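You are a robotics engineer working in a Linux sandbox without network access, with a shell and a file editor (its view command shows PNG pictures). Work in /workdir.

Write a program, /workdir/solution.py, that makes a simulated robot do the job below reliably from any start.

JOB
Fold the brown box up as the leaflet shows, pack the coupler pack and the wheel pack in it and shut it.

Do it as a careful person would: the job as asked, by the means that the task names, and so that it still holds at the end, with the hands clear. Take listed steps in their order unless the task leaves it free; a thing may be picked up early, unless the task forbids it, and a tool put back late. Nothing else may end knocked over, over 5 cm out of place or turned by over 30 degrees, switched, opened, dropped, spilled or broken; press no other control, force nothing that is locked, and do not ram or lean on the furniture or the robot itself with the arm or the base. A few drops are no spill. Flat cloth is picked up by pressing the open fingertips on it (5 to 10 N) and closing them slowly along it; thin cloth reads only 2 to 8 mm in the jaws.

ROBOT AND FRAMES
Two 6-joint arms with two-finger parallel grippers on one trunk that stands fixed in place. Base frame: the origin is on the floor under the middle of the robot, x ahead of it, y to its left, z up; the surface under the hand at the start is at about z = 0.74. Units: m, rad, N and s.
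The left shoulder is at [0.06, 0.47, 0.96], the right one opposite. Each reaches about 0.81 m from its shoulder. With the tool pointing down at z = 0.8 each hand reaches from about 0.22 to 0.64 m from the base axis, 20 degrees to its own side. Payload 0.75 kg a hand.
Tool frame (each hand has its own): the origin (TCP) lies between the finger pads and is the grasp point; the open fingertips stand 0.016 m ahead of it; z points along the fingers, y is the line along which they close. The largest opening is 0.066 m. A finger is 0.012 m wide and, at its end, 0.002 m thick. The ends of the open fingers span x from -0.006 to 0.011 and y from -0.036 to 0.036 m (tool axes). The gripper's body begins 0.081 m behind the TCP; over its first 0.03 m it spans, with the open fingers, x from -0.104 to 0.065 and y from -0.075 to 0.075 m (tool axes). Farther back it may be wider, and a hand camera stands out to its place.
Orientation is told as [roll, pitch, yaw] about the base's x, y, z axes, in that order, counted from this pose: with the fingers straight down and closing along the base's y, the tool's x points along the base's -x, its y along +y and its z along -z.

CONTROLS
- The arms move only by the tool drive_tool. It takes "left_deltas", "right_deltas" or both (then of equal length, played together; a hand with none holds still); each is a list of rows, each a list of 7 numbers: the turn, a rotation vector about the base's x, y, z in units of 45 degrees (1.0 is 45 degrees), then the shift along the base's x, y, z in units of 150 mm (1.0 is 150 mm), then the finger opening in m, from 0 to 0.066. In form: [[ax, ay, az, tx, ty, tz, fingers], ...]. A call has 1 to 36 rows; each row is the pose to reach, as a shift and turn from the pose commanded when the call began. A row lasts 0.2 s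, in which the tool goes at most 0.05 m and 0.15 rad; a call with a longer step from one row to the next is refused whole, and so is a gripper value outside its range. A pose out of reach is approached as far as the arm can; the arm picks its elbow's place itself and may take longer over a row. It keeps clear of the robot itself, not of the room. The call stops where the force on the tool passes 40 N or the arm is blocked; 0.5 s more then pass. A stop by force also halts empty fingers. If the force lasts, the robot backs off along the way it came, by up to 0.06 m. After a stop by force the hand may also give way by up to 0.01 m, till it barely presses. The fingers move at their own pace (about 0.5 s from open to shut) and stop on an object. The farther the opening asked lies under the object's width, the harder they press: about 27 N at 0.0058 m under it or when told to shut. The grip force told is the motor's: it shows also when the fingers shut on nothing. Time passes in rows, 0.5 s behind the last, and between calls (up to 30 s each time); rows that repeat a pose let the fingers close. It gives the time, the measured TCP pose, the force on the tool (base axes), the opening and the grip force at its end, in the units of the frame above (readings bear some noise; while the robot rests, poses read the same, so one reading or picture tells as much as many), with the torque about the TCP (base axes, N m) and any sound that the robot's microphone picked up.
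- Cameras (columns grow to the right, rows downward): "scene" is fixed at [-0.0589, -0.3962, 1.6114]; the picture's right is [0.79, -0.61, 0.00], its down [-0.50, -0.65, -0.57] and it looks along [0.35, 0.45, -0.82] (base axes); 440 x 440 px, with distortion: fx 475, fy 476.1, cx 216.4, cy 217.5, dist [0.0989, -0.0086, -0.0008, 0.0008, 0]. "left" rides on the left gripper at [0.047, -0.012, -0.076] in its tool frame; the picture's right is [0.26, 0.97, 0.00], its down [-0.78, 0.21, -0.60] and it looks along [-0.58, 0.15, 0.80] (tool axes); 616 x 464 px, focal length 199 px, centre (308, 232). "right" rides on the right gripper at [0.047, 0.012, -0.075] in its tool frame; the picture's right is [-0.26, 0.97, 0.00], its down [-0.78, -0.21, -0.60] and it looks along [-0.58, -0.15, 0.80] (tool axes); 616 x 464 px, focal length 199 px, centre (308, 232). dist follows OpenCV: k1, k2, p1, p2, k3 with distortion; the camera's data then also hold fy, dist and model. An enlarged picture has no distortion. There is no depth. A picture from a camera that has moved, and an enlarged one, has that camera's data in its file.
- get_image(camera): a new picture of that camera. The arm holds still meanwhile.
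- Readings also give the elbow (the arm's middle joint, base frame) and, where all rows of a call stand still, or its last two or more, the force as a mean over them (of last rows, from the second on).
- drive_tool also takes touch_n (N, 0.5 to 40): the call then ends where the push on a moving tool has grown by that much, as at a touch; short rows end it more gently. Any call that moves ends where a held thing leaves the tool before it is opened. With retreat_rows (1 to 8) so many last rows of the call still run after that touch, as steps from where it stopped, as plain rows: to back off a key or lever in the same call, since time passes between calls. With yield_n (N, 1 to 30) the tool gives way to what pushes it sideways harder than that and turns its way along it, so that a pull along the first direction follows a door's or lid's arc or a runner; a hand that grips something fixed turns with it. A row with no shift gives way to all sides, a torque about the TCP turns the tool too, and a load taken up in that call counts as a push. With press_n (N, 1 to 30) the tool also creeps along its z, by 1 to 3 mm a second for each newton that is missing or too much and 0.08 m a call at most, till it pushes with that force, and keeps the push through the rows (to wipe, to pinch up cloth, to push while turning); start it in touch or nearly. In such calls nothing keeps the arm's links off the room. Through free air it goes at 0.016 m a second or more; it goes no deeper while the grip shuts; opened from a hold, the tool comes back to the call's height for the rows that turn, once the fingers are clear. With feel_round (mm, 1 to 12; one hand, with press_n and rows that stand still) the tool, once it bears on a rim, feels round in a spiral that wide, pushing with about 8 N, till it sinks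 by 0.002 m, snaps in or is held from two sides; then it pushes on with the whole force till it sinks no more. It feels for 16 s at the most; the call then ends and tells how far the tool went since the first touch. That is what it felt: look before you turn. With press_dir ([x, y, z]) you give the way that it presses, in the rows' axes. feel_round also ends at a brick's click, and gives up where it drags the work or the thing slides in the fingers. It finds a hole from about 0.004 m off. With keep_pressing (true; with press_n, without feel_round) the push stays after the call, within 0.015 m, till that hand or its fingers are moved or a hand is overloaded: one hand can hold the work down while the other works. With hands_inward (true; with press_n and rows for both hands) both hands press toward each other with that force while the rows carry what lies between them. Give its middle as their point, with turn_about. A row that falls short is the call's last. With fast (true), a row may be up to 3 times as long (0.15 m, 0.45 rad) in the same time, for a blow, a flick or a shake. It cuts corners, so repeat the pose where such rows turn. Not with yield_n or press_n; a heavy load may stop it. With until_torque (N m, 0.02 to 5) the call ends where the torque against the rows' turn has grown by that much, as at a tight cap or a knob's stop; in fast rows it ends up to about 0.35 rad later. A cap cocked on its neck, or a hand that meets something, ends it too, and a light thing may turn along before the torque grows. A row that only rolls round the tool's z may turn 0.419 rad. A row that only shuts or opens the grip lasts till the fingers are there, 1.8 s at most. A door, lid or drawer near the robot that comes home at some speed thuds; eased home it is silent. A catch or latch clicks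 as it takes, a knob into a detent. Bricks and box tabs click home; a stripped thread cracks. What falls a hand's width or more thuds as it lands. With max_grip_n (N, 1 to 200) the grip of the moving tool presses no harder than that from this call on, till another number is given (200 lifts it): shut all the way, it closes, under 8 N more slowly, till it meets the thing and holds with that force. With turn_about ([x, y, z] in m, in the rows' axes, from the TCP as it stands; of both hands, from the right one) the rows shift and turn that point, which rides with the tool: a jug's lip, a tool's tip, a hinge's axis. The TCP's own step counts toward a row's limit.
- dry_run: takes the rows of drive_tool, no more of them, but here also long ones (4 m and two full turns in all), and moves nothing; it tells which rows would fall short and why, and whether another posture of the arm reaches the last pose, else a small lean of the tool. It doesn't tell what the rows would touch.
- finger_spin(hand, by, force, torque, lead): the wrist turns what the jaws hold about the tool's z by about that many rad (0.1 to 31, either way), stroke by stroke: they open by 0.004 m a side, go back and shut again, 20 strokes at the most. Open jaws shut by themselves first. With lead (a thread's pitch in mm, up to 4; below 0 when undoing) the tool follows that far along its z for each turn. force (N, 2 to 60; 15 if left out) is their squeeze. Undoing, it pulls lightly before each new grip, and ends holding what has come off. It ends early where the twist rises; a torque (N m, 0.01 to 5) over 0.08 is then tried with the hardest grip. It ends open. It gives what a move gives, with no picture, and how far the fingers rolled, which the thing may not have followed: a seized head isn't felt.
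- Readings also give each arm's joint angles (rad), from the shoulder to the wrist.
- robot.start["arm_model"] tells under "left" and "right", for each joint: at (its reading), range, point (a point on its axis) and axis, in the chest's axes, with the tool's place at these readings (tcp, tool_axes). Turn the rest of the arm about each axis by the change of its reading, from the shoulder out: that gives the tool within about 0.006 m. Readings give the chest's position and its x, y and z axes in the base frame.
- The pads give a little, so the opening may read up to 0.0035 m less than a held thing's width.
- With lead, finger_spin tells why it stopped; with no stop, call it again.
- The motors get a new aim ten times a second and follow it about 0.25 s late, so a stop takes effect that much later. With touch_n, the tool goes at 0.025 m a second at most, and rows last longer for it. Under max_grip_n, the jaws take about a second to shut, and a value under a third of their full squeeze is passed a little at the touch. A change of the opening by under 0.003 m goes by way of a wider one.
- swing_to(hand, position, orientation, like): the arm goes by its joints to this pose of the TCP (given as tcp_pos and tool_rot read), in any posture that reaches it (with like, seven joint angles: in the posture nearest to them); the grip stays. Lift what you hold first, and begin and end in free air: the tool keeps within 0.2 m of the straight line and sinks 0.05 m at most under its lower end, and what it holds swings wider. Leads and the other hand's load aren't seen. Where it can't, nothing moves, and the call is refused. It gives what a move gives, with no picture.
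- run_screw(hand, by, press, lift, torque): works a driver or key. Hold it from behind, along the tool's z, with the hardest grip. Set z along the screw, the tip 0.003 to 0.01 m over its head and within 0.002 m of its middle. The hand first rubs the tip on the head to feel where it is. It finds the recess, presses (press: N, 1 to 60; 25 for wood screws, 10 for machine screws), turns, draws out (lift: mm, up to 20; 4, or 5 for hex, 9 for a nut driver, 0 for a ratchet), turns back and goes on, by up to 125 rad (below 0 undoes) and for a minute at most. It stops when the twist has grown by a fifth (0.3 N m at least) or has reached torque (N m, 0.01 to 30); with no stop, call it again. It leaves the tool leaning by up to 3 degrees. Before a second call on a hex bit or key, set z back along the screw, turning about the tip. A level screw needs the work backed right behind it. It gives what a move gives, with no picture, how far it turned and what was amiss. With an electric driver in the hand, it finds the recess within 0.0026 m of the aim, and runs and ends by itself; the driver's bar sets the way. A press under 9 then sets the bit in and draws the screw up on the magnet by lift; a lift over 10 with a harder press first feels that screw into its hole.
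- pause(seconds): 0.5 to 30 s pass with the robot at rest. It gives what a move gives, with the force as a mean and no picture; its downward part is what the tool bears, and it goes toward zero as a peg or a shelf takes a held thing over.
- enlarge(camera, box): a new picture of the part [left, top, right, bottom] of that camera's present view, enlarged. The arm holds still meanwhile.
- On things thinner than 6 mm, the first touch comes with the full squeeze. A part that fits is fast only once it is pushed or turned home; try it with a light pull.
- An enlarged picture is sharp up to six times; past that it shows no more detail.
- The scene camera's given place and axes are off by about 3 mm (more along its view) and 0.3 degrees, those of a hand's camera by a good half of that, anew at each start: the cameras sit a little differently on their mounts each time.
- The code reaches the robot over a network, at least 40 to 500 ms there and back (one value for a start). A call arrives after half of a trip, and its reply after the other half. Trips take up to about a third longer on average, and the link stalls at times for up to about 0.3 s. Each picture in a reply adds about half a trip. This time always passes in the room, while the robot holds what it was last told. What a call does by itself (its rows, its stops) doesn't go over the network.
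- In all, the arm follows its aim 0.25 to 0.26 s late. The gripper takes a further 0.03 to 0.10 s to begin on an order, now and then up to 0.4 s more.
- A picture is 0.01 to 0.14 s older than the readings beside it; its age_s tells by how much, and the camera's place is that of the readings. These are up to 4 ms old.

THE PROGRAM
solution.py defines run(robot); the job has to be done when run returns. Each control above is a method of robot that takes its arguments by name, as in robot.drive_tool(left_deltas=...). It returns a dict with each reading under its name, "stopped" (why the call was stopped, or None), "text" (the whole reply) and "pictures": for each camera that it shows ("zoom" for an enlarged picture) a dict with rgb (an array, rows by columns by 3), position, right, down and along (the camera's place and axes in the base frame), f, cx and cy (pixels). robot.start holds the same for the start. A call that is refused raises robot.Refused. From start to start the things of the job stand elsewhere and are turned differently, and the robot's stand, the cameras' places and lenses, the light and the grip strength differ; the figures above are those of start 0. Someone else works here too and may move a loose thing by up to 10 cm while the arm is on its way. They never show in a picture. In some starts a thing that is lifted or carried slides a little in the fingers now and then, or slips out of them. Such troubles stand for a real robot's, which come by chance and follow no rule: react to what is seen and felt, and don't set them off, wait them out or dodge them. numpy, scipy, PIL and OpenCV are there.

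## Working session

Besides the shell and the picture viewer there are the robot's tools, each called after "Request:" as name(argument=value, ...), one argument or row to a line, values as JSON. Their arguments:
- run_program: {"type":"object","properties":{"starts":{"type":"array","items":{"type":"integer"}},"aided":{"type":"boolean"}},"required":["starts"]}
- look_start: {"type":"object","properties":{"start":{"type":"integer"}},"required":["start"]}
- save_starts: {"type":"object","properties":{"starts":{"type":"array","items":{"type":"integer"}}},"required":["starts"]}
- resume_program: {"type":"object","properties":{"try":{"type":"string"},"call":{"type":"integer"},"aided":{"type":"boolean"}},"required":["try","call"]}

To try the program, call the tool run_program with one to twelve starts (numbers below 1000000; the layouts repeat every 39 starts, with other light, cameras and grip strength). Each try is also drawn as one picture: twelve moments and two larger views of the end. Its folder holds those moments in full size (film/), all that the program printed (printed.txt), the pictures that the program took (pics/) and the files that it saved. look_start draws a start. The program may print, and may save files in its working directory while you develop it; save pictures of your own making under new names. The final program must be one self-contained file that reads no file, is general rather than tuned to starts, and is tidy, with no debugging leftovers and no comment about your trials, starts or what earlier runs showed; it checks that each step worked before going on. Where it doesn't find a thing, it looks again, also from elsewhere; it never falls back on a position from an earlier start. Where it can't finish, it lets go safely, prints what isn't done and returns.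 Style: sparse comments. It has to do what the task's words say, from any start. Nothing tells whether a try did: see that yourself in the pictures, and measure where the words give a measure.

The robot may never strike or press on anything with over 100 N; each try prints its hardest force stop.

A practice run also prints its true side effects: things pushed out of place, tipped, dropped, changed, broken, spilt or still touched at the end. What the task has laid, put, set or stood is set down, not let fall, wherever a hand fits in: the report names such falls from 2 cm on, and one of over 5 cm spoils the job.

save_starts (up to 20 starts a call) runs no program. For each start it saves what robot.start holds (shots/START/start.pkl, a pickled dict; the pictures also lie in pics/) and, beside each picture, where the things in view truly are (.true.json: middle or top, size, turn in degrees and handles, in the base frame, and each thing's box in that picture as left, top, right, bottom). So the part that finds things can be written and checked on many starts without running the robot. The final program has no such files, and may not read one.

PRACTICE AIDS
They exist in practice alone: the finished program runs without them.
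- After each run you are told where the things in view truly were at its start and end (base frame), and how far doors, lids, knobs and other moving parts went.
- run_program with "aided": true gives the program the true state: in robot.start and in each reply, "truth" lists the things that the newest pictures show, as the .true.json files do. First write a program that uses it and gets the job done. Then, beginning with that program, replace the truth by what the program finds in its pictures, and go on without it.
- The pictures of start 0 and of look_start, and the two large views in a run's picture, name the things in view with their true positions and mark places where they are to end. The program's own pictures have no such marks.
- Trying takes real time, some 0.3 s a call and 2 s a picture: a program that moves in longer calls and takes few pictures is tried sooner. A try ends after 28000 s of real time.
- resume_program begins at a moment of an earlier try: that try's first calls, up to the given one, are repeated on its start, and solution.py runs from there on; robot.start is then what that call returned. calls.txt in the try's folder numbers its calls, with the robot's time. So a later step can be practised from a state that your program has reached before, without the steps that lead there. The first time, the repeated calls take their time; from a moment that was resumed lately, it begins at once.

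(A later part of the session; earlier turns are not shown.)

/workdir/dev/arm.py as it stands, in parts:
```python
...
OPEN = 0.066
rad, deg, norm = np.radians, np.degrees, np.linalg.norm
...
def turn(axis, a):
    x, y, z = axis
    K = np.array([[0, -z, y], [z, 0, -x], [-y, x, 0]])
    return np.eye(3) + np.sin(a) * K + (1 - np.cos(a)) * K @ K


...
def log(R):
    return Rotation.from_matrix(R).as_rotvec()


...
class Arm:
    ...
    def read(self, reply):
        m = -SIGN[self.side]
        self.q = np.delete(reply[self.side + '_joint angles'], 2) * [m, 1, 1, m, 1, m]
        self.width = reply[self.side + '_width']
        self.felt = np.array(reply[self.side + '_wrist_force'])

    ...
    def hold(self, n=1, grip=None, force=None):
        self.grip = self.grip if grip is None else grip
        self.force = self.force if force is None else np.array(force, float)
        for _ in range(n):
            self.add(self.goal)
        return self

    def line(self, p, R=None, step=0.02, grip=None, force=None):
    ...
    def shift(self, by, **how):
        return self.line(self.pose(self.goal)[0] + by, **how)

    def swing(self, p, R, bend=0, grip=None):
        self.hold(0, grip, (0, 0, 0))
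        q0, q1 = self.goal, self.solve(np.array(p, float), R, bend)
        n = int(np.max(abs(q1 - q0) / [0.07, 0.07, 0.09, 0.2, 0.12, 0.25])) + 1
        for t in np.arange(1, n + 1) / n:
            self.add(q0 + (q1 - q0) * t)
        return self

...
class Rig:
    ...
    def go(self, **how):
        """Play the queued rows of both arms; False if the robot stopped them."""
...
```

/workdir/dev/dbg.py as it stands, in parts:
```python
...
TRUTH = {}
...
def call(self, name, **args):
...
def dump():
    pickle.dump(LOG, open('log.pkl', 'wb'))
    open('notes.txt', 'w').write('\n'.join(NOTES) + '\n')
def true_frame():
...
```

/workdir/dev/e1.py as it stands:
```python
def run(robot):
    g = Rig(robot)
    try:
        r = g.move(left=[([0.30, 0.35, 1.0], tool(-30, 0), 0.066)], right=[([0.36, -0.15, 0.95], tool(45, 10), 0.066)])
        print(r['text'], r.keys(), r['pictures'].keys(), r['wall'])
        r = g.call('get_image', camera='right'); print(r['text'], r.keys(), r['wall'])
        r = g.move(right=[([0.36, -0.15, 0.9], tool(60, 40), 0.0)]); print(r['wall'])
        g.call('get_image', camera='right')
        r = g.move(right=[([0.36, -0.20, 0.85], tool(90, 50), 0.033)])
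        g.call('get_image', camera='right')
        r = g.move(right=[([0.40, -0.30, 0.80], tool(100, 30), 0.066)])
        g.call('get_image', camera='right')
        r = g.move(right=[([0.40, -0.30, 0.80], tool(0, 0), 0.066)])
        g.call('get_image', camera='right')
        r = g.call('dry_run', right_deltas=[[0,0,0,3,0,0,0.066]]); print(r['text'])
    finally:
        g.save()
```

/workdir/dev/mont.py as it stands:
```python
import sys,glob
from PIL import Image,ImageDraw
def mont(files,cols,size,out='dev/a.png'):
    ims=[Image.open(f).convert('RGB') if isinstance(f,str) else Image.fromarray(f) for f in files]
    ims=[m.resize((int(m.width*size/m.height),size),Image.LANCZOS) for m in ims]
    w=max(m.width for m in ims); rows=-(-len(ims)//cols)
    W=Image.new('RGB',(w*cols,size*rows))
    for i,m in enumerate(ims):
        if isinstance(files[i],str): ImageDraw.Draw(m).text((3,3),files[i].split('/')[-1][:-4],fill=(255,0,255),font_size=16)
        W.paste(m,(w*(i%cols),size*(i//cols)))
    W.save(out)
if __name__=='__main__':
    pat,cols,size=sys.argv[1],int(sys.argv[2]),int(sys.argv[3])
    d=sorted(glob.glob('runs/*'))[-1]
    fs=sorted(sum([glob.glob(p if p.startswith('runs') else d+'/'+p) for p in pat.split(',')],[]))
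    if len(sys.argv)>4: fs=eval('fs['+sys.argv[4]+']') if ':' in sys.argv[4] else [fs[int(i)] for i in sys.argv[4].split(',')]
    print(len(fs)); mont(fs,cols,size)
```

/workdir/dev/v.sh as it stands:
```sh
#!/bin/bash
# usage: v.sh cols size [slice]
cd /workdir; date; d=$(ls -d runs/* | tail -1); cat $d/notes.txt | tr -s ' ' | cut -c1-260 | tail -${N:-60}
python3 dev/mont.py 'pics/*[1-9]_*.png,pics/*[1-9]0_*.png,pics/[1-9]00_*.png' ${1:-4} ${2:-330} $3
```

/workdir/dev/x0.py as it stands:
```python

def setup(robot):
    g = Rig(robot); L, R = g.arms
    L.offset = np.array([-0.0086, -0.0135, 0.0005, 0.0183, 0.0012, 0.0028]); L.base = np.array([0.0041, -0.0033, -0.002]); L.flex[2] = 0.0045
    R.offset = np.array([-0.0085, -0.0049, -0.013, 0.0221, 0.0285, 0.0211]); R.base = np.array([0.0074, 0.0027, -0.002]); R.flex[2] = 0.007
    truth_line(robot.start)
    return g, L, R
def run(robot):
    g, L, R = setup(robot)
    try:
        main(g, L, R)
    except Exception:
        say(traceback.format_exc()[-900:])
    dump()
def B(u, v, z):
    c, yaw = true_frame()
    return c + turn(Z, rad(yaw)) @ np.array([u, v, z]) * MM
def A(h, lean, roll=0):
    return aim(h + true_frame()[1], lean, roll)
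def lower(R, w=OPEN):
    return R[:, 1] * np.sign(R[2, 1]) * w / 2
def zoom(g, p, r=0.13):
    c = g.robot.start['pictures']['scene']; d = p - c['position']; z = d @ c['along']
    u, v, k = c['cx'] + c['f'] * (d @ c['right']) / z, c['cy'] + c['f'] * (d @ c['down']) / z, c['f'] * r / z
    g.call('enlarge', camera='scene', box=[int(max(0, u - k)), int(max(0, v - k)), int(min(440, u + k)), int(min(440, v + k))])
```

View /workdir/dev/a.png

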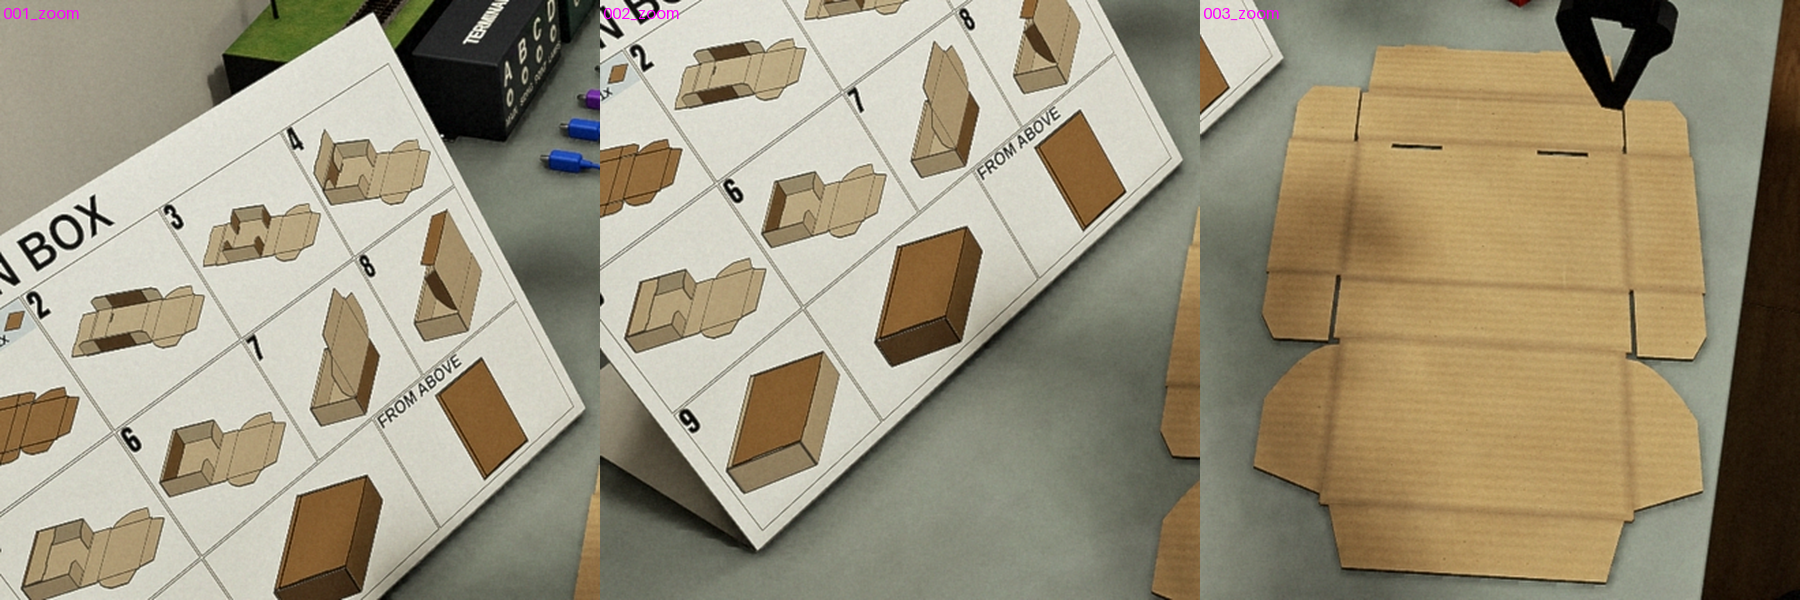

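```bash
cd /workdir && cat > dev/e7.py <<'EOF'
def main(g, L, R):
    U, V = B(1000, 0, 0) - B(0, 0, 0), B(0, 1000, 0) - B(0, 0, 0)
    RL, RR = A(-70, 15, 180), A(90, 10)
    def arc(t, r, v=0): return B(96.6 + r * np.cos(rad(t)) + 2 * np.cos(rad(t)), v, 1.5 + r * np.sin(rad(t)))
    def out(t): return U * np.cos(rad(t)) + Z * np.sin(rad(t))
    RL = A(-50, 12, 150)
    L.swing(B(-20, 10, 60), RL, bend=1, grip=0.0).line(B(-20, 10, 12), step=0.015).line(B(-20, 10, 3), step=0.003).hold(1, force=(0, 0, -15))
    R.swing(B(152, 0, 60), RR, bend=1, grip=0.0).line(B(152, 0, 10), step=0.015).line(B(152, 0, 0), step=0.003).hold(1, force=(0, 0, -3))
    g.go()
    g.call('get_image', camera='right')
    R.line(B(148, 0, 0), force=-3 * Z - 8 * U).hold(1); g.go()
    for ts in ((3, 6, 10, 15, 20), (28, 36, 44, 52, 60)):
        for t in ts: R.line(arc(t, 50), force=-8 * out(t))
        g.go()
        g.call('get_image', camera='right')
    R.line(arc(60, 70), force=(0, 0, 0)).line(B(165, 0, 50)); g.go()
    g.call('get_image', camera='right')
    g.call('pause', seconds=10)
    zoom(g, B(50, 0, 20), 0.2)
EOF
cat dev/arm.py dev/dbg.py dev/x0.py dev/e7.py > solution.py
```

```text
(no output)
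```

Request:
run_program(
  starts=[1],
  aided=true,
)

```text
start 1: the program ran to its end; ended at 23 s after 11 calls; force stops 0; side effects: spares box is still touched; picture: runs/013_start1/film.png
truly, at the start (base frame, m): brown box middle [0.357, -0.009, 0.741], turned -8.0 degrees; coupler pack middle [0.313, 0.369, 0.748], turned 94.0 degrees; brown box inside top [0.357, -0.008, 0.743], turned -8.0 degrees; wheel pack middle [0.481, -0.398, 0.748], turned 45.0 degrees; brown box inner wall middle [0.337, -0.16, 0.741], turned to -0.0 degrees (shut 90.0, open 0.0); brown box right front ear middle [0.465, -0.12, 0.741], turned to -0.0 degrees (shut 90.0, open 0.0); brown box wall top middle [0.34, -0.132, 0.741], turned to -0.0 degrees (shut 90.0, open 0.0); brown box front wall middle [0.344, -0.103, 0.741], turned to -0.0 degrees (shut 90.0, open 0.0); brown box back wall middle [0.37, 0.084, 0.741], turned to -0.0 degrees (shut 90.0, open 0.0); brown box lid middle [0.382, 0.173, 0.741], turned to -0.0 degrees (shut 90.0, open 0.0); brown box right side middle [0.478, -0.026, 0.741], turned to 0.0 degrees (shut 90.0, open 0.0); brown box left back ear middle [0.249, 0.1, 0.741], turned to 0.0 degrees (shut 90.0, open 0.0); brown box left lid wing middle [0.272, 0.191, 0.741], turned to 0.0 degrees (shut 90.0, open 0.0); brown box left front ear middle [0.223, -0.087, 0.741], turned to -0.0 degrees (shut 90.0, open 0.0); brown box lid flap middle [0.393, 0.257, 0.741], turned to 0.0 degrees (shut 90.0, open 0.0); brown box left side middle [0.236, 0.007, 0.741], turned to 0.0 degrees (shut 90.0, open 0.0)
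truly, at the end (base frame, m): brown box middle [0.35, -0.013, 0.741], turned -10.0 degrees; coupler pack middle [0.313, 0.369, 0.748], turned 94.0 degrees; brown box inside top [0.35, -0.011, 0.743], turned -10.0 degrees; wheel pack middle [0.481, -0.398, 0.748], turned 45.0 degrees; brown box right side middle [0.47, -0.035, 0.742], turned to 0.8 degrees (shut 90.0, open 0.0); brown box back wall middle [0.367, 0.081, 0.742], turned to 0.1 degrees (shut 90.0, open 0.0); brown box left side middle [0.23, 0.01, 0.742], turned to 0.1 degrees (shut 90.0, open 0.0); brown box front wall middle [0.333, -0.106, 0.742], turned to 0.0 degrees (shut 90.0, open 0.0); brown box right back ear middle [0.487, 0.058, 0.742], turned to 0.1 degrees (shut 90.0, open 0.0); brown box right front ear middle [0.453, -0.128, 0.742], turned to 0.0 degrees (shut 90.0, open 0.0); brown box left back ear middle [0.247, 0.102, 0.742], turned to 0.1 degrees (shut 90.0, open 0.0); brown box wall top middle [0.328, -0.134, 0.742], turned to -0.0 degrees (shut 90.0, open 0.0); brown box left front ear middle [0.213, -0.084, 0.742], turned to -0.0 degrees (shut 90.0, open 0.0); brown box lid middle [0.383, 0.169, 0.742], turned to -0.1 degrees (shut 90.0, open 0.0); brown box inner wall middle [0.323, -0.162, 0.742], turned to -0.0 degrees (shut 90.0, open 0.0); brown box left lid wing middle [0.275, 0.192, 0.742], turned to 0.0 degrees (shut 90.0, open 0.0)
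truly, parts that move: brown box inner wall turns from 90 (shut) to 0 (open) degrees: -0 at the start, -0 to -0 on the way, -0 at the end; brown box right front ear turns from 90 (shut) to 0 (open) degrees: -0 at the start, -0 to -0 on the way, 0 at the end; brown box wall top turns from 90 (shut) to 0 (open) degrees: -0 at the start, -0 to -0 on the way, -0 at the end; brown box front wall turns from 90 (shut) to 0 (open) degrees: -0 at the start, -0 to -0 on the way, 0 at the end; brown box back wall turns from 90 (shut) to 0 (open) degrees: -0 at the start, -0 to 0.1 on the way, 0.1 at the end; brown box lid turns from 90 (shut) to 0 (open) degrees: -0 at the start, -0.2 to -0 on the way, -0.1 at the end; brown box right side turns from 90 (shut) to 0 (open) degrees: 0 at the start, 0 to 0.8 on the way, 0.8 at the end; brown box left back ear turns from 90 (shut) to 0 (open) degrees: 0 at the start, 0 to 0.1 on the way, 0.1 at the end
```

```bash
cd /workdir && dev/v.sh 3 400
```

```text
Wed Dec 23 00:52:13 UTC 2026
1 drive 6.4 l: e[ 0.6 -1.5 0.3] F[ 6. -9. 20.] w0.0/24 r: e[-1.1 1. -1.8] F[-8. -8. 8.] w0.0/24
2 pic right box [0.357, -0.01, 0.741] -8.0 t0 
3 drive 7.7 r: e[-2.4 -2.4 -1.2] F[24. 11. -4.] w0.0/23
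4 drive 9.2 r: e[-16.3 4.5 -3.5] F[ 7. 7. -3.] w0.0/23
5 pic right box [0.35, -0.013, 0.741] -10.0 t0 sR=1
6 drive 11.0 r: e[-14.4 -0.3 -14.8] F[ 8. 7. -4.] w0.0/24
7 pic right box [0.35, -0.013, 0.741] -10.0 t0 sR=1
8 drive 12.6 r: e[ 1. -0.2 1.2] F[-14. -12. 1.] w0.0/24
9 pic right box [0.35, -0.013, 0.741] -10.0 t0 sR=1
10 pause 23.2
11 pic scene box [0.35, -0.013, 0.741] -10.0 t0 sR=1
5
```

View /workdir/dev/a.png

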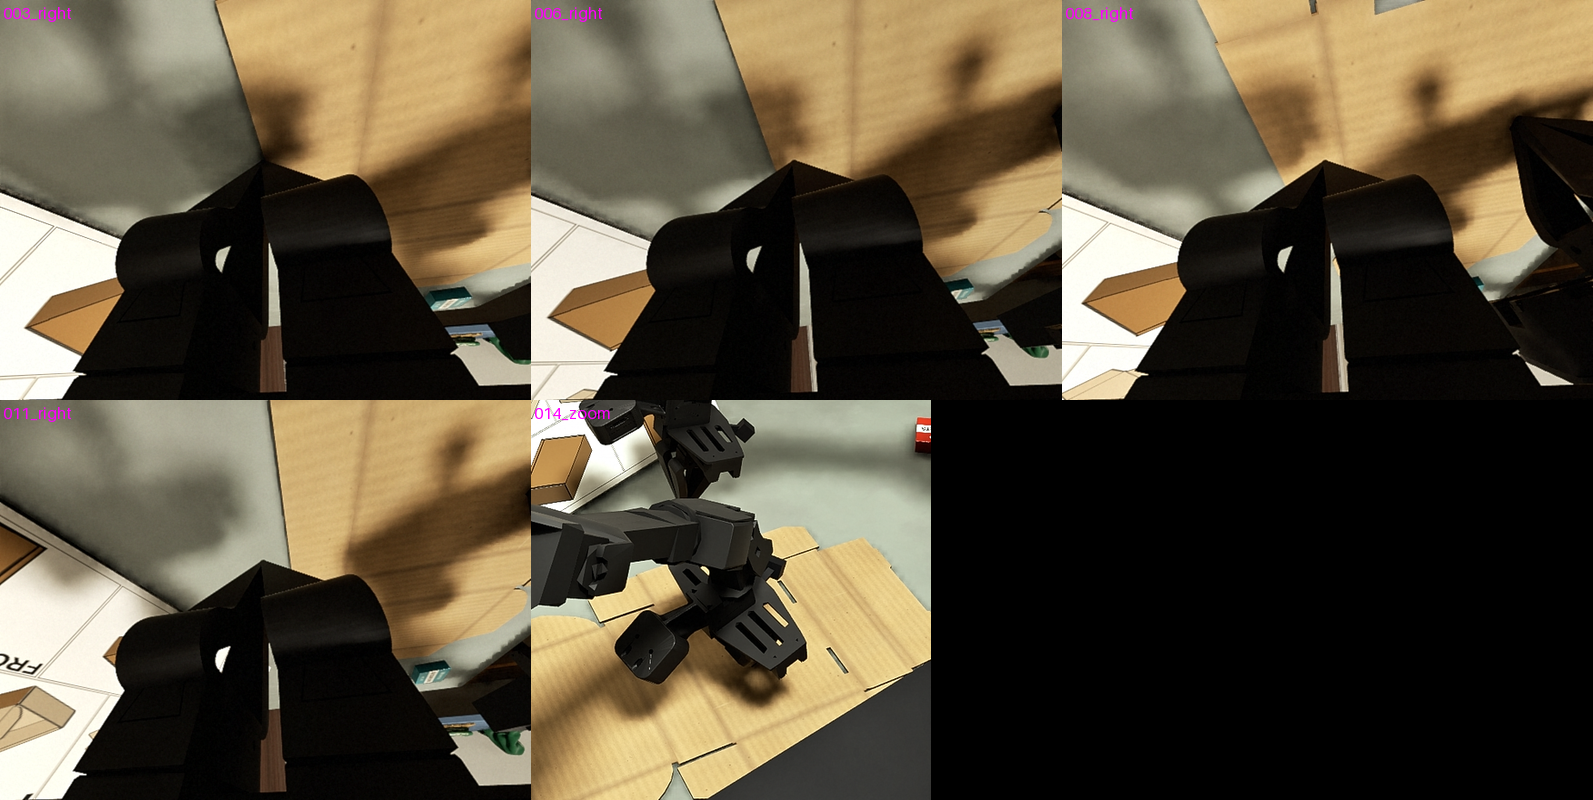

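```bash
cd /workdir && cat > dev/e7.py <<'EOF'
def main(g, L, R):
    U, V = B(1000, 0, 0) - B(0, 0, 0), B(0, 1000, 0) - B(0, 0, 0)
    RR = turn(V, rad(12)) @ A(90, 8)
    o = lower(RR)
    def arc(t, r, v=0): return B(96.6 + r * np.cos(rad(t)), v, 0.5 + r * np.sin(rad(t))) + o
    def out(t): return U * np.cos(rad(t)) + Z * np.sin(rad(t))
    RL = A(-50, 12, 150)
    L.swing(B(-50, 10, 60), RL, bend=1, grip=0.0).line(B(-50, 10, 12), step=0.015).line(B(-50, 10, 3), step=0.003).hold(1, force=(0, 0, -18))
    R.swing(B(151, 0, 60) + o, RR, bend=1, grip=OPEN).line(B(151, 0, 10) + o, step=0.015).line(B(151, 0, 0) + o, step=0.003).hold(1, force=(0, 0, -2))
    g.go()
    g.call('get_image', camera='right')
    R.line(B(147, 0, 0) + o, force=-1 * Z - 5 * U).hold(1); g.go()
    g.call('get_image', camera='right')
    for ts in ((2, 4, 7, 10, 15, 20), (28, 36, 44, 52, 60)):
        for t in ts: R.line(arc(t, 50), force=-5 * out(t))
        g.go()
        g.call('get_image', camera='right')
    R.line(arc(60, 70), force=(0, 0, 0)).line(B(155, 0, 60) + o); g.go()
    g.call('get_image', camera='right')
    g.call('pause', seconds=10)
    zoom(g, B(50, 0, 20), 0.2)
EOF
cat dev/arm.py dev/dbg.py dev/x0.py dev/e7.py > solution.py
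```

```text
(no output)
```

Request:
run_program(
  starts=[1],
  aided=true,
)

```text
start 1: the program ran to its end; ended at 0 s after 0 calls; force stops 0; side effects: none; picture: runs/014_start1/film.png
truly, at the start (base frame, m): brown box middle [0.357, -0.009, 0.741], turned -8.0 degrees; coupler pack middle [0.313, 0.369, 0.748], turned 94.0 degrees; brown box inside top [0.357, -0.008, 0.743], turned -8.0 degrees; wheel pack middle [0.481, -0.398, 0.748], turned 45.0 degrees; brown box inner wall middle [0.337, -0.16, 0.741], turned to -0.0 degrees (shut 90.0, open 0.0); brown box right front ear middle [0.465, -0.12, 0.741], turned to -0.0 degrees (shut 90.0, open 0.0); brown box wall top middle [0.34, -0.132, 0.741], turned to -0.0 degrees (shut 90.0, open 0.0); brown box front wall middle [0.344, -0.103, 0.741], turned to -0.0 degrees (shut 90.0, open 0.0); brown box back wall middle [0.37, 0.084, 0.741], turned to -0.0 degrees (shut 90.0, open 0.0); brown box lid middle [0.382, 0.173, 0.741], turned to -0.0 degrees (shut 90.0, open 0.0); brown box right side middle [0.478, -0.026, 0.741], turned to 0.0 degrees (shut 90.0, open 0.0); brown box left back ear middle [0.249, 0.1, 0.741], turned to 0.0 degrees (shut 90.0, open 0.0); brown box left lid wing middle [0.272, 0.191, 0.741], turned to 0.0 degrees (shut 90.0, open 0.0); brown box left front ear middle [0.223, -0.087, 0.741], turned to -0.0 degrees (shut 90.0, open 0.0); brown box lid flap middle [0.393, 0.257, 0.741], turned to 0.0 degrees (shut 90.0, open 0.0); brown box left side middle [0.236, 0.007, 0.741], turned to 0.0 degrees (shut 90.0, open 0.0)
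truly, at the end (base frame, m): brown box middle [0.357, -0.009, 0.741], turned -8.0 degrees; coupler pack middle [0.313, 0.369, 0.748], turned 94.0 degrees; brown box inside top [0.357, -0.008, 0.743], turned -8.0 degrees; wheel pack middle [0.481, -0.398, 0.748], turned 45.0 degrees; brown box inner wall middle [0.337, -0.16, 0.741], turned to -0.0 degrees (shut 90.0, open 0.0); brown box right front ear middle [0.465, -0.12, 0.741], turned to -0.0 degrees (shut 90.0, open 0.0); brown box wall top middle [0.34, -0.132, 0.741], turned to -0.0 degrees (shut 90.0, open 0.0); brown box front wall middle [0.344, -0.103, 0.741], turned to -0.0 degrees (shut 90.0, open 0.0); brown box back wall middle [0.37, 0.084, 0.741], turned to -0.0 degrees (shut 90.0, open 0.0); brown box lid middle [0.382, 0.173, 0.741], turned to -0.0 degrees (shut 90.0, open 0.0); brown box right side middle [0.478, -0.026, 0.741], turned to 0.0 degrees (shut 90.0, open 0.0); brown box left back ear middle [0.249, 0.1, 0.741], turned to 0.0 degrees (shut 90.0, open 0.0); brown box left lid wing middle [0.272, 0.191, 0.741], turned to 0.0 degrees (shut 90.0, open 0.0); brown box left front ear middle [0.223, -0.087, 0.741], turned to -0.0 degrees (shut 90.0, open 0.0); brown box lid flap middle [0.393, 0.257, 0.741], turned to 0.0 degrees (shut 90.0, open 0.0); brown box left side middle [0.236, 0.007, 0.741], turned to 0.0 degrees (shut 90.0, open 0.0)
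truly, parts that move: brown box inner wall turns from 90 (shut) to 0 (open) degrees: -0 at the start, -0 to -0 on the way, -0 at the end; brown box right front ear turns from 90 (shut) to 0 (open) degrees: -0 at the start, -0 to -0 on the way, -0 at the end; brown box wall top turns from 90 (shut) to 0 (open) degrees: -0 at the start, -0 to -0 on the way, -0 at the end; brown box front wall turns from 90 (shut) to 0 (open) degrees: -0 at the start, -0 to -0 on the way, -0 at the end; brown box back wall turns from 90 (shut) to 0 (open) degrees: -0 at the start, -0 to -0 on the way, -0 at the end; brown box lid turns from 90 (shut) to 0 (open) degrees: -0 at the start, -0 to -0 on the way, -0 at the end; brown box right side turns from 90 (shut) to 0 (open) degrees: 0 at the start, 0 to 0 on the way, 0 at the end; brown box left back ear turns from 90 (shut) to 0 (open) degrees: 0 at the start, 0 to 0 on the way, 0 at the end
```

```bash
cd /workdir && dev/v.sh 3 330
```

```text
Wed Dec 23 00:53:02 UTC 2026
Traceback (most recent call last):
 File "solution.py", line 256, in run
 main(g, L, R)
 ~~~~^^^^^^^^^
 File "solution.py", line 279, in main
 R.swing(B(151, 0, 60) + o, RR, bend=1, grip=OPEN).line(B(151, 0, 10) + o, step=0.015).line(B(151, 0, 0) + o, step=0.003).hold(1, force=(0, 0, -2))
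 ~~~~~~~^^^^^^^^^^^^^^^^^^^^^^^^^^^^^^^^^^^^^^^^^^
 File "solution.py", line 148, in swing
 q0, q1 = self.goal, self.solve(np.array(p, float), R, bend)
 ~~~~~~~~~~^^^^^^^^^^^^^^^^^^^^^^^^^^^^^
 File "solution.py", line 120, in solve
 raise Trouble(f'the {self.side} hand cannot reach {np.round(p, 3)}')
<run_path>.Trouble: the right hand cannot reach [ 0.5 -0. 0.8]

0Traceback (most recent call last):
  File "/workdir/dev/mont.py", line 17, in <module>
    print(len(fs)); mont(fs,cols,size)
                    ~~~~^^^^^^^^^^^^^^
  File "/workdir/dev/mont.py", line 6, in mont
    w=max(m.width for m in ims); rows=-(-len(ims)//cols)
ValueError: max() iterable argument is empty
```

View /workdir/dev/a.png

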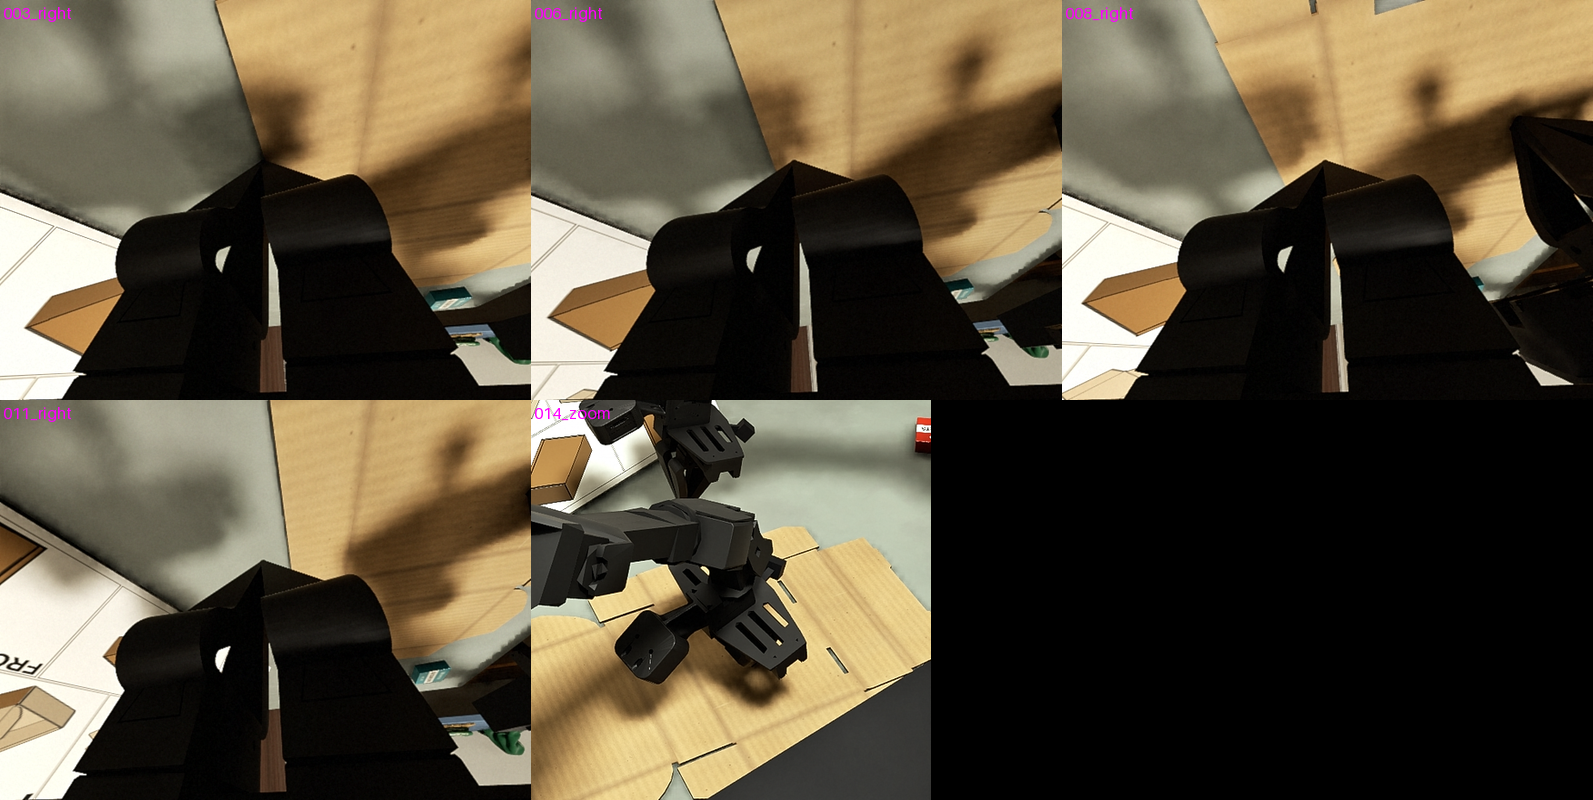

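```bash
cd /workdir && cat > dev/mock.py <<'EOF'
import sys, pickle, runpy, os, numpy as np
os.makedirs('/tmp/mock', exist_ok=True)
S = runpy.run_path('/workdir/solution.py')
src = sys.argv[1] if len(sys.argv) > 1 else '1'
if ':' in src:
    d, k = src.split(':'); start = pickle.load(open(f'/workdir/runs/{d}/log.pkl', 'rb'))[int(k) - 1][2]
else:
    start = pickle.load(open(f'/workdir/shots/{src}/start.pkl', 'rb'))
    import json, glob
    start['truth'] = sum([json.load(open(f))['things'] for f in glob.glob(f'/workdir/shots/{src}/pics/*.true.json')], [])
os.chdir('/tmp/mock')
class Mock:
    Refused = RuntimeError
    mock = True
    def __init__(s): s.start = start; s.t = 0
    def reply(s):
        r = dict(start); r.update(pictures={}, text='', stopped=None, clock=round(s.t, 1))
        for a in s.rig.arms:
            m = -S['SIGN'][a.side]
            r[a.side + '_joint angles'] = np.insert(a.goal * [m, 1, 1, m, 1, m], 2, 0); r[a.side + '_width'] = a.grip
        return r
    def drive_tool(s, **a):
        s.t += 0.2 * len(a.get('left_deltas', a.get('right_deltas'))) + 0.7
        return s.reply()
    def pause(s, seconds): s.t += seconds; return s.reply()
    def get_image(s, camera, **a): return dict(pictures={camera: start['pictures'].get(camera)}, text='', truth=start['truth'])
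    enlarge = get_image
m = Mock()
init = S['Rig'].__init__
def init2(self, robot): init(self, robot); robot.rig = self
S['Rig'].__init__ = init2
S['run'](m)
t = open('notes.txt').read()
print(t[t.index('Traceback'):][-500:] if 'Traceback' in t else t[-400:] if 'Error' in t or 'Trouble' in t else f'mock ok, {m.t:.0f} s')
EOF
sed -i 's/A(90, 8)/A(90, 15)/; s/v=0): return/v=-30): return/; s/B(151, 0,/B(151, -30,/g; s/B(147, 0,/B(147, -30,/; s/B(155, 0,/B(155, -30,/; s/B(-50, 10,/B(-50, -20,/g' dev/e7.py
cat dev/arm.py dev/dbg.py dev/x0.py dev/e7.py > solution.py; python3 dev/mock.py
```

```text
mock ok, 22 s
```

Request:
run_program(
  starts=[1],
  aided=true,
)

```text
start 1: the program ran to its end; ended at 23 s after 12 calls; force stops 0; side effects: spares box is still touched; picture: runs/015_start1/film.png
truly, at the start (base frame, m): brown box middle [0.357, -0.009, 0.741], turned -8.0 degrees; coupler pack middle [0.313, 0.369, 0.748], turned 94.0 degrees; brown box inside top [0.357, -0.008, 0.743], turned -8.0 degrees; wheel pack middle [0.481, -0.398, 0.748], turned 45.0 degrees; brown box inner wall middle [0.337, -0.16, 0.741], turned to -0.0 degrees (shut 90.0, open 0.0); brown box right front ear middle [0.465, -0.12, 0.741], turned to -0.0 degrees (shut 90.0, open 0.0); brown box wall top middle [0.34, -0.132, 0.741], turned to -0.0 degrees (shut 90.0, open 0.0); brown box front wall middle [0.344, -0.103, 0.741], turned to -0.0 degrees (shut 90.0, open 0.0); brown box back wall middle [0.37, 0.084, 0.741], turned to -0.0 degrees (shut 90.0, open 0.0); brown box lid middle [0.382, 0.173, 0.741], turned to -0.0 degrees (shut 90.0, open 0.0); brown box right side middle [0.478, -0.026, 0.741], turned to 0.0 degrees (shut 90.0, open 0.0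); brown box left back ear middle [0.249, 0.1, 0.741], turned to 0.0 degrees (shut 90.0, open 0.0); brown box left lid wing middle [0.272, 0.191, 0.741], turned to 0.0 degrees (shut 90.0, open 0.0); brown box left front ear middle [0.223, -0.087, 0.741], turned to -0.0 degrees (shut 90.0, open 0.0); brown box lid flap middle [0.393, 0.257, 0.741], turned to 0.0 degrees (shut 90.0, open 0.0); brown box left side middle [0.236, 0.007, 0.741], turned to 0.0 degrees (shut 90.0, open 0.0)
truly, at the end (base frame, m): brown box middle [0.354, -0.011, 0.741], turned -9.0 degrees; coupler pack middle [0.313, 0.369, 0.748], turned 94.0 degrees; brown box inside top [0.355, -0.009, 0.743], turned -9.0 degrees; wheel pack middle [0.481, -0.398, 0.748], turned 45.0 degrees; brown box left side middle [0.234, 0.008, 0.741], turned to 0.1 degrees (shut 90.0, open 0.0); brown box right side middle [0.475, -0.03, 0.741], turned to 0.0 degrees (shut 90.0, open 0.0); brown box front wall middle [0.339, -0.105, 0.742], turned to 0.0 degrees (shut 90.0, open 0.0); brown box right front ear middle [0.46, -0.124, 0.742], turned to -0.0 degrees (shut 90.0, open 0.0); brown box left front ear middle [0.219, -0.086, 0.742], turned to 0.0 degrees (shut 90.0, open 0.0); brown box back wall middle [0.369, 0.082, 0.741], turned to 0.0 degrees (shut 90.0, open 0.0); brown box wall top middle [0.335, -0.133, 0.742], turned to -0.0 degrees (shut 90.0, open 0.0); brown box left back ear middle [0.249, 0.101, 0.742], turned to 0.0 degrees (shut 90.0, open 0.0); brown box inner wall middle [0.33, -0.161, 0.742], turned to -0.0 degrees (shut 90.0, open 0.0); brown box right back ear middle [0.49, 0.063, 0.741], turned to 0.0 degrees (shut 90.0, open 0.0); brown box lid middle [0.383, 0.171, 0.742], turned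 to -0.0 degrees (shut 90.0, open 0.0); brown box left lid wing middle [0.274, 0.191, 0.742], turned to 0.0 degrees (shut 90.0, open 0.0)
truly, parts that move: brown box inner wall turns from 90 (shut) to 0 (open) degrees: -0 at the start, -0 to -0 on the way, -0 at the end; brown box right front ear turns from 90 (shut) to 0 (open) degrees: -0 at the start, -0 to -0 on the way, -0 at the end; brown box wall top turns from 90 (shut) to 0 (open) degrees: -0 at the start, -0 to -0 on the way, -0 at the end; brown box front wall turns from 90 (shut) to 0 (open) degrees: -0 at the start, -0 to -0 on the way, 0 at the end; brown box back wall turns from 90 (shut) to 0 (open) degrees: -0 at the start, -0 to -0 on the way, 0 at the end; brown box lid turns from 90 (shut) to 0 (open) degrees: -0 at the start, -0 to -0 on the way, -0 at the end; brown box right side turns from 90 (shut) to 0 (open) degrees: 0 at the start, 0 to 0.1 on the way, 0 at the end; brown box left back ear turns from 90 (shut) to 0 (open) degrees: 0 at the start, 0 to 0 on the way, 0 at the end
```

```bash
cd /workdir && dev/v.sh 3 330
```

```text
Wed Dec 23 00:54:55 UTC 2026
1 drive 6.0 l: e[ 1.3 -1.2 -0. ] F[ 7. -12. 22.] w0.0/24 r: e[-0.6 -0.1 -0.1] F[-13. -12. 10.] w65.5/0
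2 pic right box [0.357, -0.01, 0.741] -8.0 t0 
3 drive 7.1 r: e[-0.1 -0.2 0.5] F[21. 10. -5.] w66.0/0
4 pic right box [0.357, -0.01, 0.741] -8.0 t0 
5 drive 9.0 r: e[-11.2 1.5 -4.7] F[ 9. 8. -4.] w66.0/0
6 pic right box [0.355, -0.012, 0.741] -9.0 t0 
7 drive 10.7 r: e[-9.5 0.1 -9.2] F[12. 9. -4.] w66.0/0
8 pic right box [0.355, -0.012, 0.741] -9.0 t0 
9 drive 12.2 r: e[ 0.9 -0.8 0.7] F[-11. -9. 1.] w66.0/0
10 pic right box [0.355, -0.011, 0.741] -9.0 t0 
11 pause 22.9
12 pic scene box [0.354, -0.011, 0.741] -9.0 t0 
6
```

View /workdir/dev/a.png

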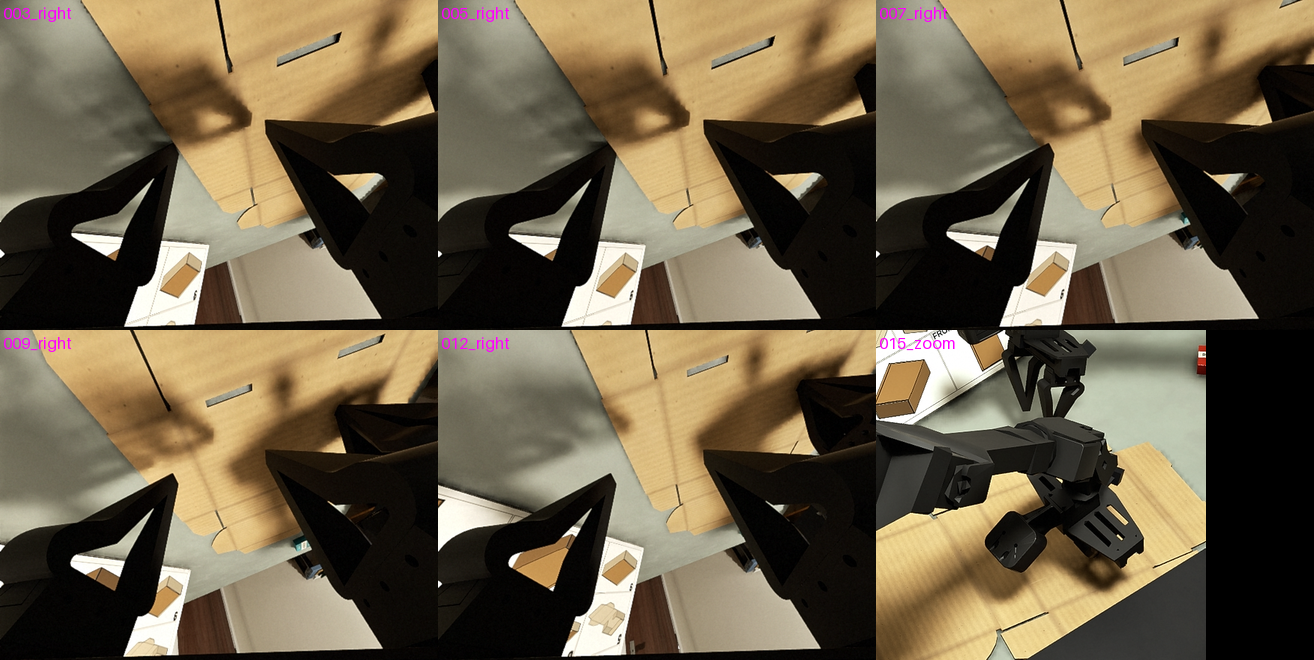

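```bash
cd /workdir && cat > dev/e6.py <<'EOF'
def main(g, L, R):
    U, V = B(1000, 0, 0) - B(0, 0, 0), B(0, 1000, 0) - B(0, 0, 0)
    R8 = A(90, 3)
    def at(inner, tilt, w):
        return inner + turn(V, rad(-tilt)) @ U * w / 2, turn(V, rad(-tilt)) @ R8
    L.swing(B(140, 130, 50), A(-90, 50, 180), bend=0)
    for top, t0, f in ((30, -3, 14), (55, -3, 14)):
        R.swing(*at(B(85, -30, 70), t0, OPEN), bend=1).line(*at(B(85, -30, 12), t0, OPEN), step=0.015)
        p = B(85, -30, 2)
        R.line(*at(p, t0, OPEN), step=0.003).hold(1, force=(0, 0, -f))
        R.hold(2, grip=0.054)
        p = p + U * 0.0035
        for t in range(5, top + 1, 5):
            R.line(*at(p, t, 0.059 - 0.004 * (t / 50) ** 2), grip=0.054 if t < 10 else 0.0508 if t < 30 else 0.0476)
        g.go()
        g.call('get_image', camera='left')
        g.call('get_image', camera='right')
        R.hold(2, grip=OPEN, force=(0, 0, 0)).shift(0.06 * Z).line(*at(B(75, -30, 90), 0, OPEN)); g.go()
        g.call('get_image', camera='left')
        if TRUTH['brown box right side']['now'] > 4: break
    g.call('pause', seconds=5)
    g.call('get_image', camera='right')
EOF
cat dev/arm.py dev/dbg.py dev/x0.py dev/e6.py > solution.py; python3 dev/mock.py
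```

```text
mock ok, 26 s
```

Request:
run_program(
  starts=[1],
  aided=true,
)

```text
start 1: the program ran to its end; ended at 37 s after 13 calls; force stops 0; side effects: none; picture: runs/016_start1/film.png
truly, at the start (base frame, m): brown box middle [0.357, -0.009, 0.741], turned -8.0 degrees; coupler pack middle [0.313, 0.369, 0.748], turned 94.0 degrees; brown box inside top [0.357, -0.008, 0.743], turned -8.0 degrees; wheel pack middle [0.481, -0.398, 0.748], turned 45.0 degrees; brown box inner wall middle [0.337, -0.16, 0.741], turned to -0.0 degrees (shut 90.0, open 0.0); brown box right front ear middle [0.465, -0.12, 0.741], turned to -0.0 degrees (shut 90.0, open 0.0); brown box wall top middle [0.34, -0.132, 0.741], turned to -0.0 degrees (shut 90.0, open 0.0); brown box front wall middle [0.344, -0.103, 0.741], turned to -0.0 degrees (shut 90.0, open 0.0); brown box back wall middle [0.37, 0.084, 0.741], turned to -0.0 degrees (shut 90.0, open 0.0); brown box lid middle [0.382, 0.173, 0.741], turned to -0.0 degrees (shut 90.0, open 0.0); brown box right side middle [0.478, -0.026, 0.741], turned to 0.0 degrees (shut 90.0, open 0.0); brown box left back ear middle [0.249, 0.1, 0.741], turned to 0.0 degrees (shut 90.0, open 0.0); brown box left lid wing middle [0.272, 0.191, 0.741], turned to 0.0 degrees (shut 90.0, open 0.0); brown box left front ear middle [0.223, -0.087, 0.741], turned to -0.0 degrees (shut 90.0, open 0.0); brown box lid flap middle [0.393, 0.257, 0.741], turned to 0.0 degrees (shut 90.0, open 0.0); brown box left side middle [0.236, 0.007, 0.741], turned to 0.0 degrees (shut 90.0, open 0.0)
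truly, at the end (base frame, m): brown box middle [0.341, -0.007, 0.741], turned -10.0 degrees; coupler pack middle [0.313, 0.369, 0.748], turned 94.0 degrees; brown box inside top [0.341, -0.005, 0.743], turned -10.0 degrees; wheel pack middle [0.481, -0.398, 0.748], turned 45.0 degrees; brown box right lid wing middle [0.483, 0.158, 0.742], turned to 0.1 degrees (shut 90.0, open 0.0); brown box right back ear middle [0.477, 0.064, 0.742], turned to 0.0 degrees (shut 90.0, open 0.0); brown box right side middle [0.461, -0.028, 0.742], turned to 0.7 degrees (shut 90.0, open 0.0); brown box right front ear middle [0.443, -0.122, 0.742], turned to 0.6 degrees (shut 90.0, open 0.0); brown box lid middle [0.374, 0.175, 0.742], turned to -0.0 degrees (shut 90.0, open 0.0); brown box back wall middle [0.357, 0.087, 0.741], turned to 0.0 degrees (shut 90.0, open 0.0); brown box front wall middle [0.324, -0.1, 0.742], turned to 0.2 degrees (shut 90.0, open 0.0); brown box wall top middle [0.318, -0.128, 0.742], turned to -0.0 degrees (shut 90.0, open 0.0); brown box lid flap middle [0.389, 0.258, 0.741], turned to 0.0 degrees (shut 90.0, open 0.0); brown box inner wall middle [0.313, -0.156, 0.742], turned to -0.0 degrees (shut 90.0, open 0.0); box leaflet middle [0.737, 0.017, 0.873], turned -79.0 degrees; brown box left side middle [0.22, 0.015, 0.742], turned to 0.0 degrees (shut 90.0, open 0.0)
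truly, parts that move: brown box inner wall turns from 90 (shut) to 0 (open) degrees: -0 at the start, -0 to -0 on the way, -0 at the end; brown box right front ear turns from 90 (shut) to 0 (open) degrees: -0 at the start, -0 to 0.7 on the way, 0.6 at the end; brown box wall top turns from 90 (shut) to 0 (open) degrees: -0 at the start, -0 to -0 on the way, -0 at the end; brown box front wall turns from 90 (shut) to 0 (open) degrees: -0 at the start, -0 to 0.4 on the way, 0.2 at the end; brown box back wall turns from 90 (shut) to 0 (open) degrees: -0 at the start, -0 to -0 on the way, 0 at the end; brown box lid turns from 90 (shut) to 0 (open) degrees: -0 at the start, -0 to -0 on the way, -0 at the end; brown box right side turns from 90 (shut) to 0 (open) degrees: 0 at the start, 0 to 0.7 on the way, 0.7 at the end; brown box left back ear turns from 90 (shut) to 0 (open) degrees: 0 at the start, 0 to 0 on the way, 0 at the end
```

```bash
cd /workdir && dev/v.sh 3 330
```

```text
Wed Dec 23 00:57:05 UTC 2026
1 drive 12.6 l: e[ 0.2 1.4 -4.7] F[-1. 1. 1.] w66.0/0 r: e[ 0.5 -1.9 -5.3] F[ 9. 10. 7.] w50.0/0
2 drive 14.1 l: e[ 0.2 1.4 -4.7] F[-2. 0. 3.] w66.0/0 r: e[-2.8 -1.4 -1.2] F[7. 9. 5.] w47.1/0
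3 pic left box [0.353, -0.009, 0.741] -9.0 t0 
4 pic right box [0.353, -0.009, 0.741] -9.0 t0 
5 drive 17.1 r: e[0.8 1.4 1.4] F[-11. -10. 0.] w66.0/0
6 pic left box [0.35, -0.007, 0.741] -9.0 t0 
7 drive 27.7 r: e[ 2. -1.7 -1.9] F[ 4. -1. 20.] w45.2/0
8 pic left box [0.345, -0.007, 0.742] -10.0 t0 
9 pic right box [0.345, -0.007, 0.742] -10.0 t0 
10 drive 31.1 r: e[1.1 1. 1. ] F[-10. -10. -0.] w66.0/0
11 pic left box [0.341, -0.007, 0.741] -10.0 t0 
12 pause 36.7
13 pic right box [0.341, -0.007, 0.741] -10.0 t0 
7
```

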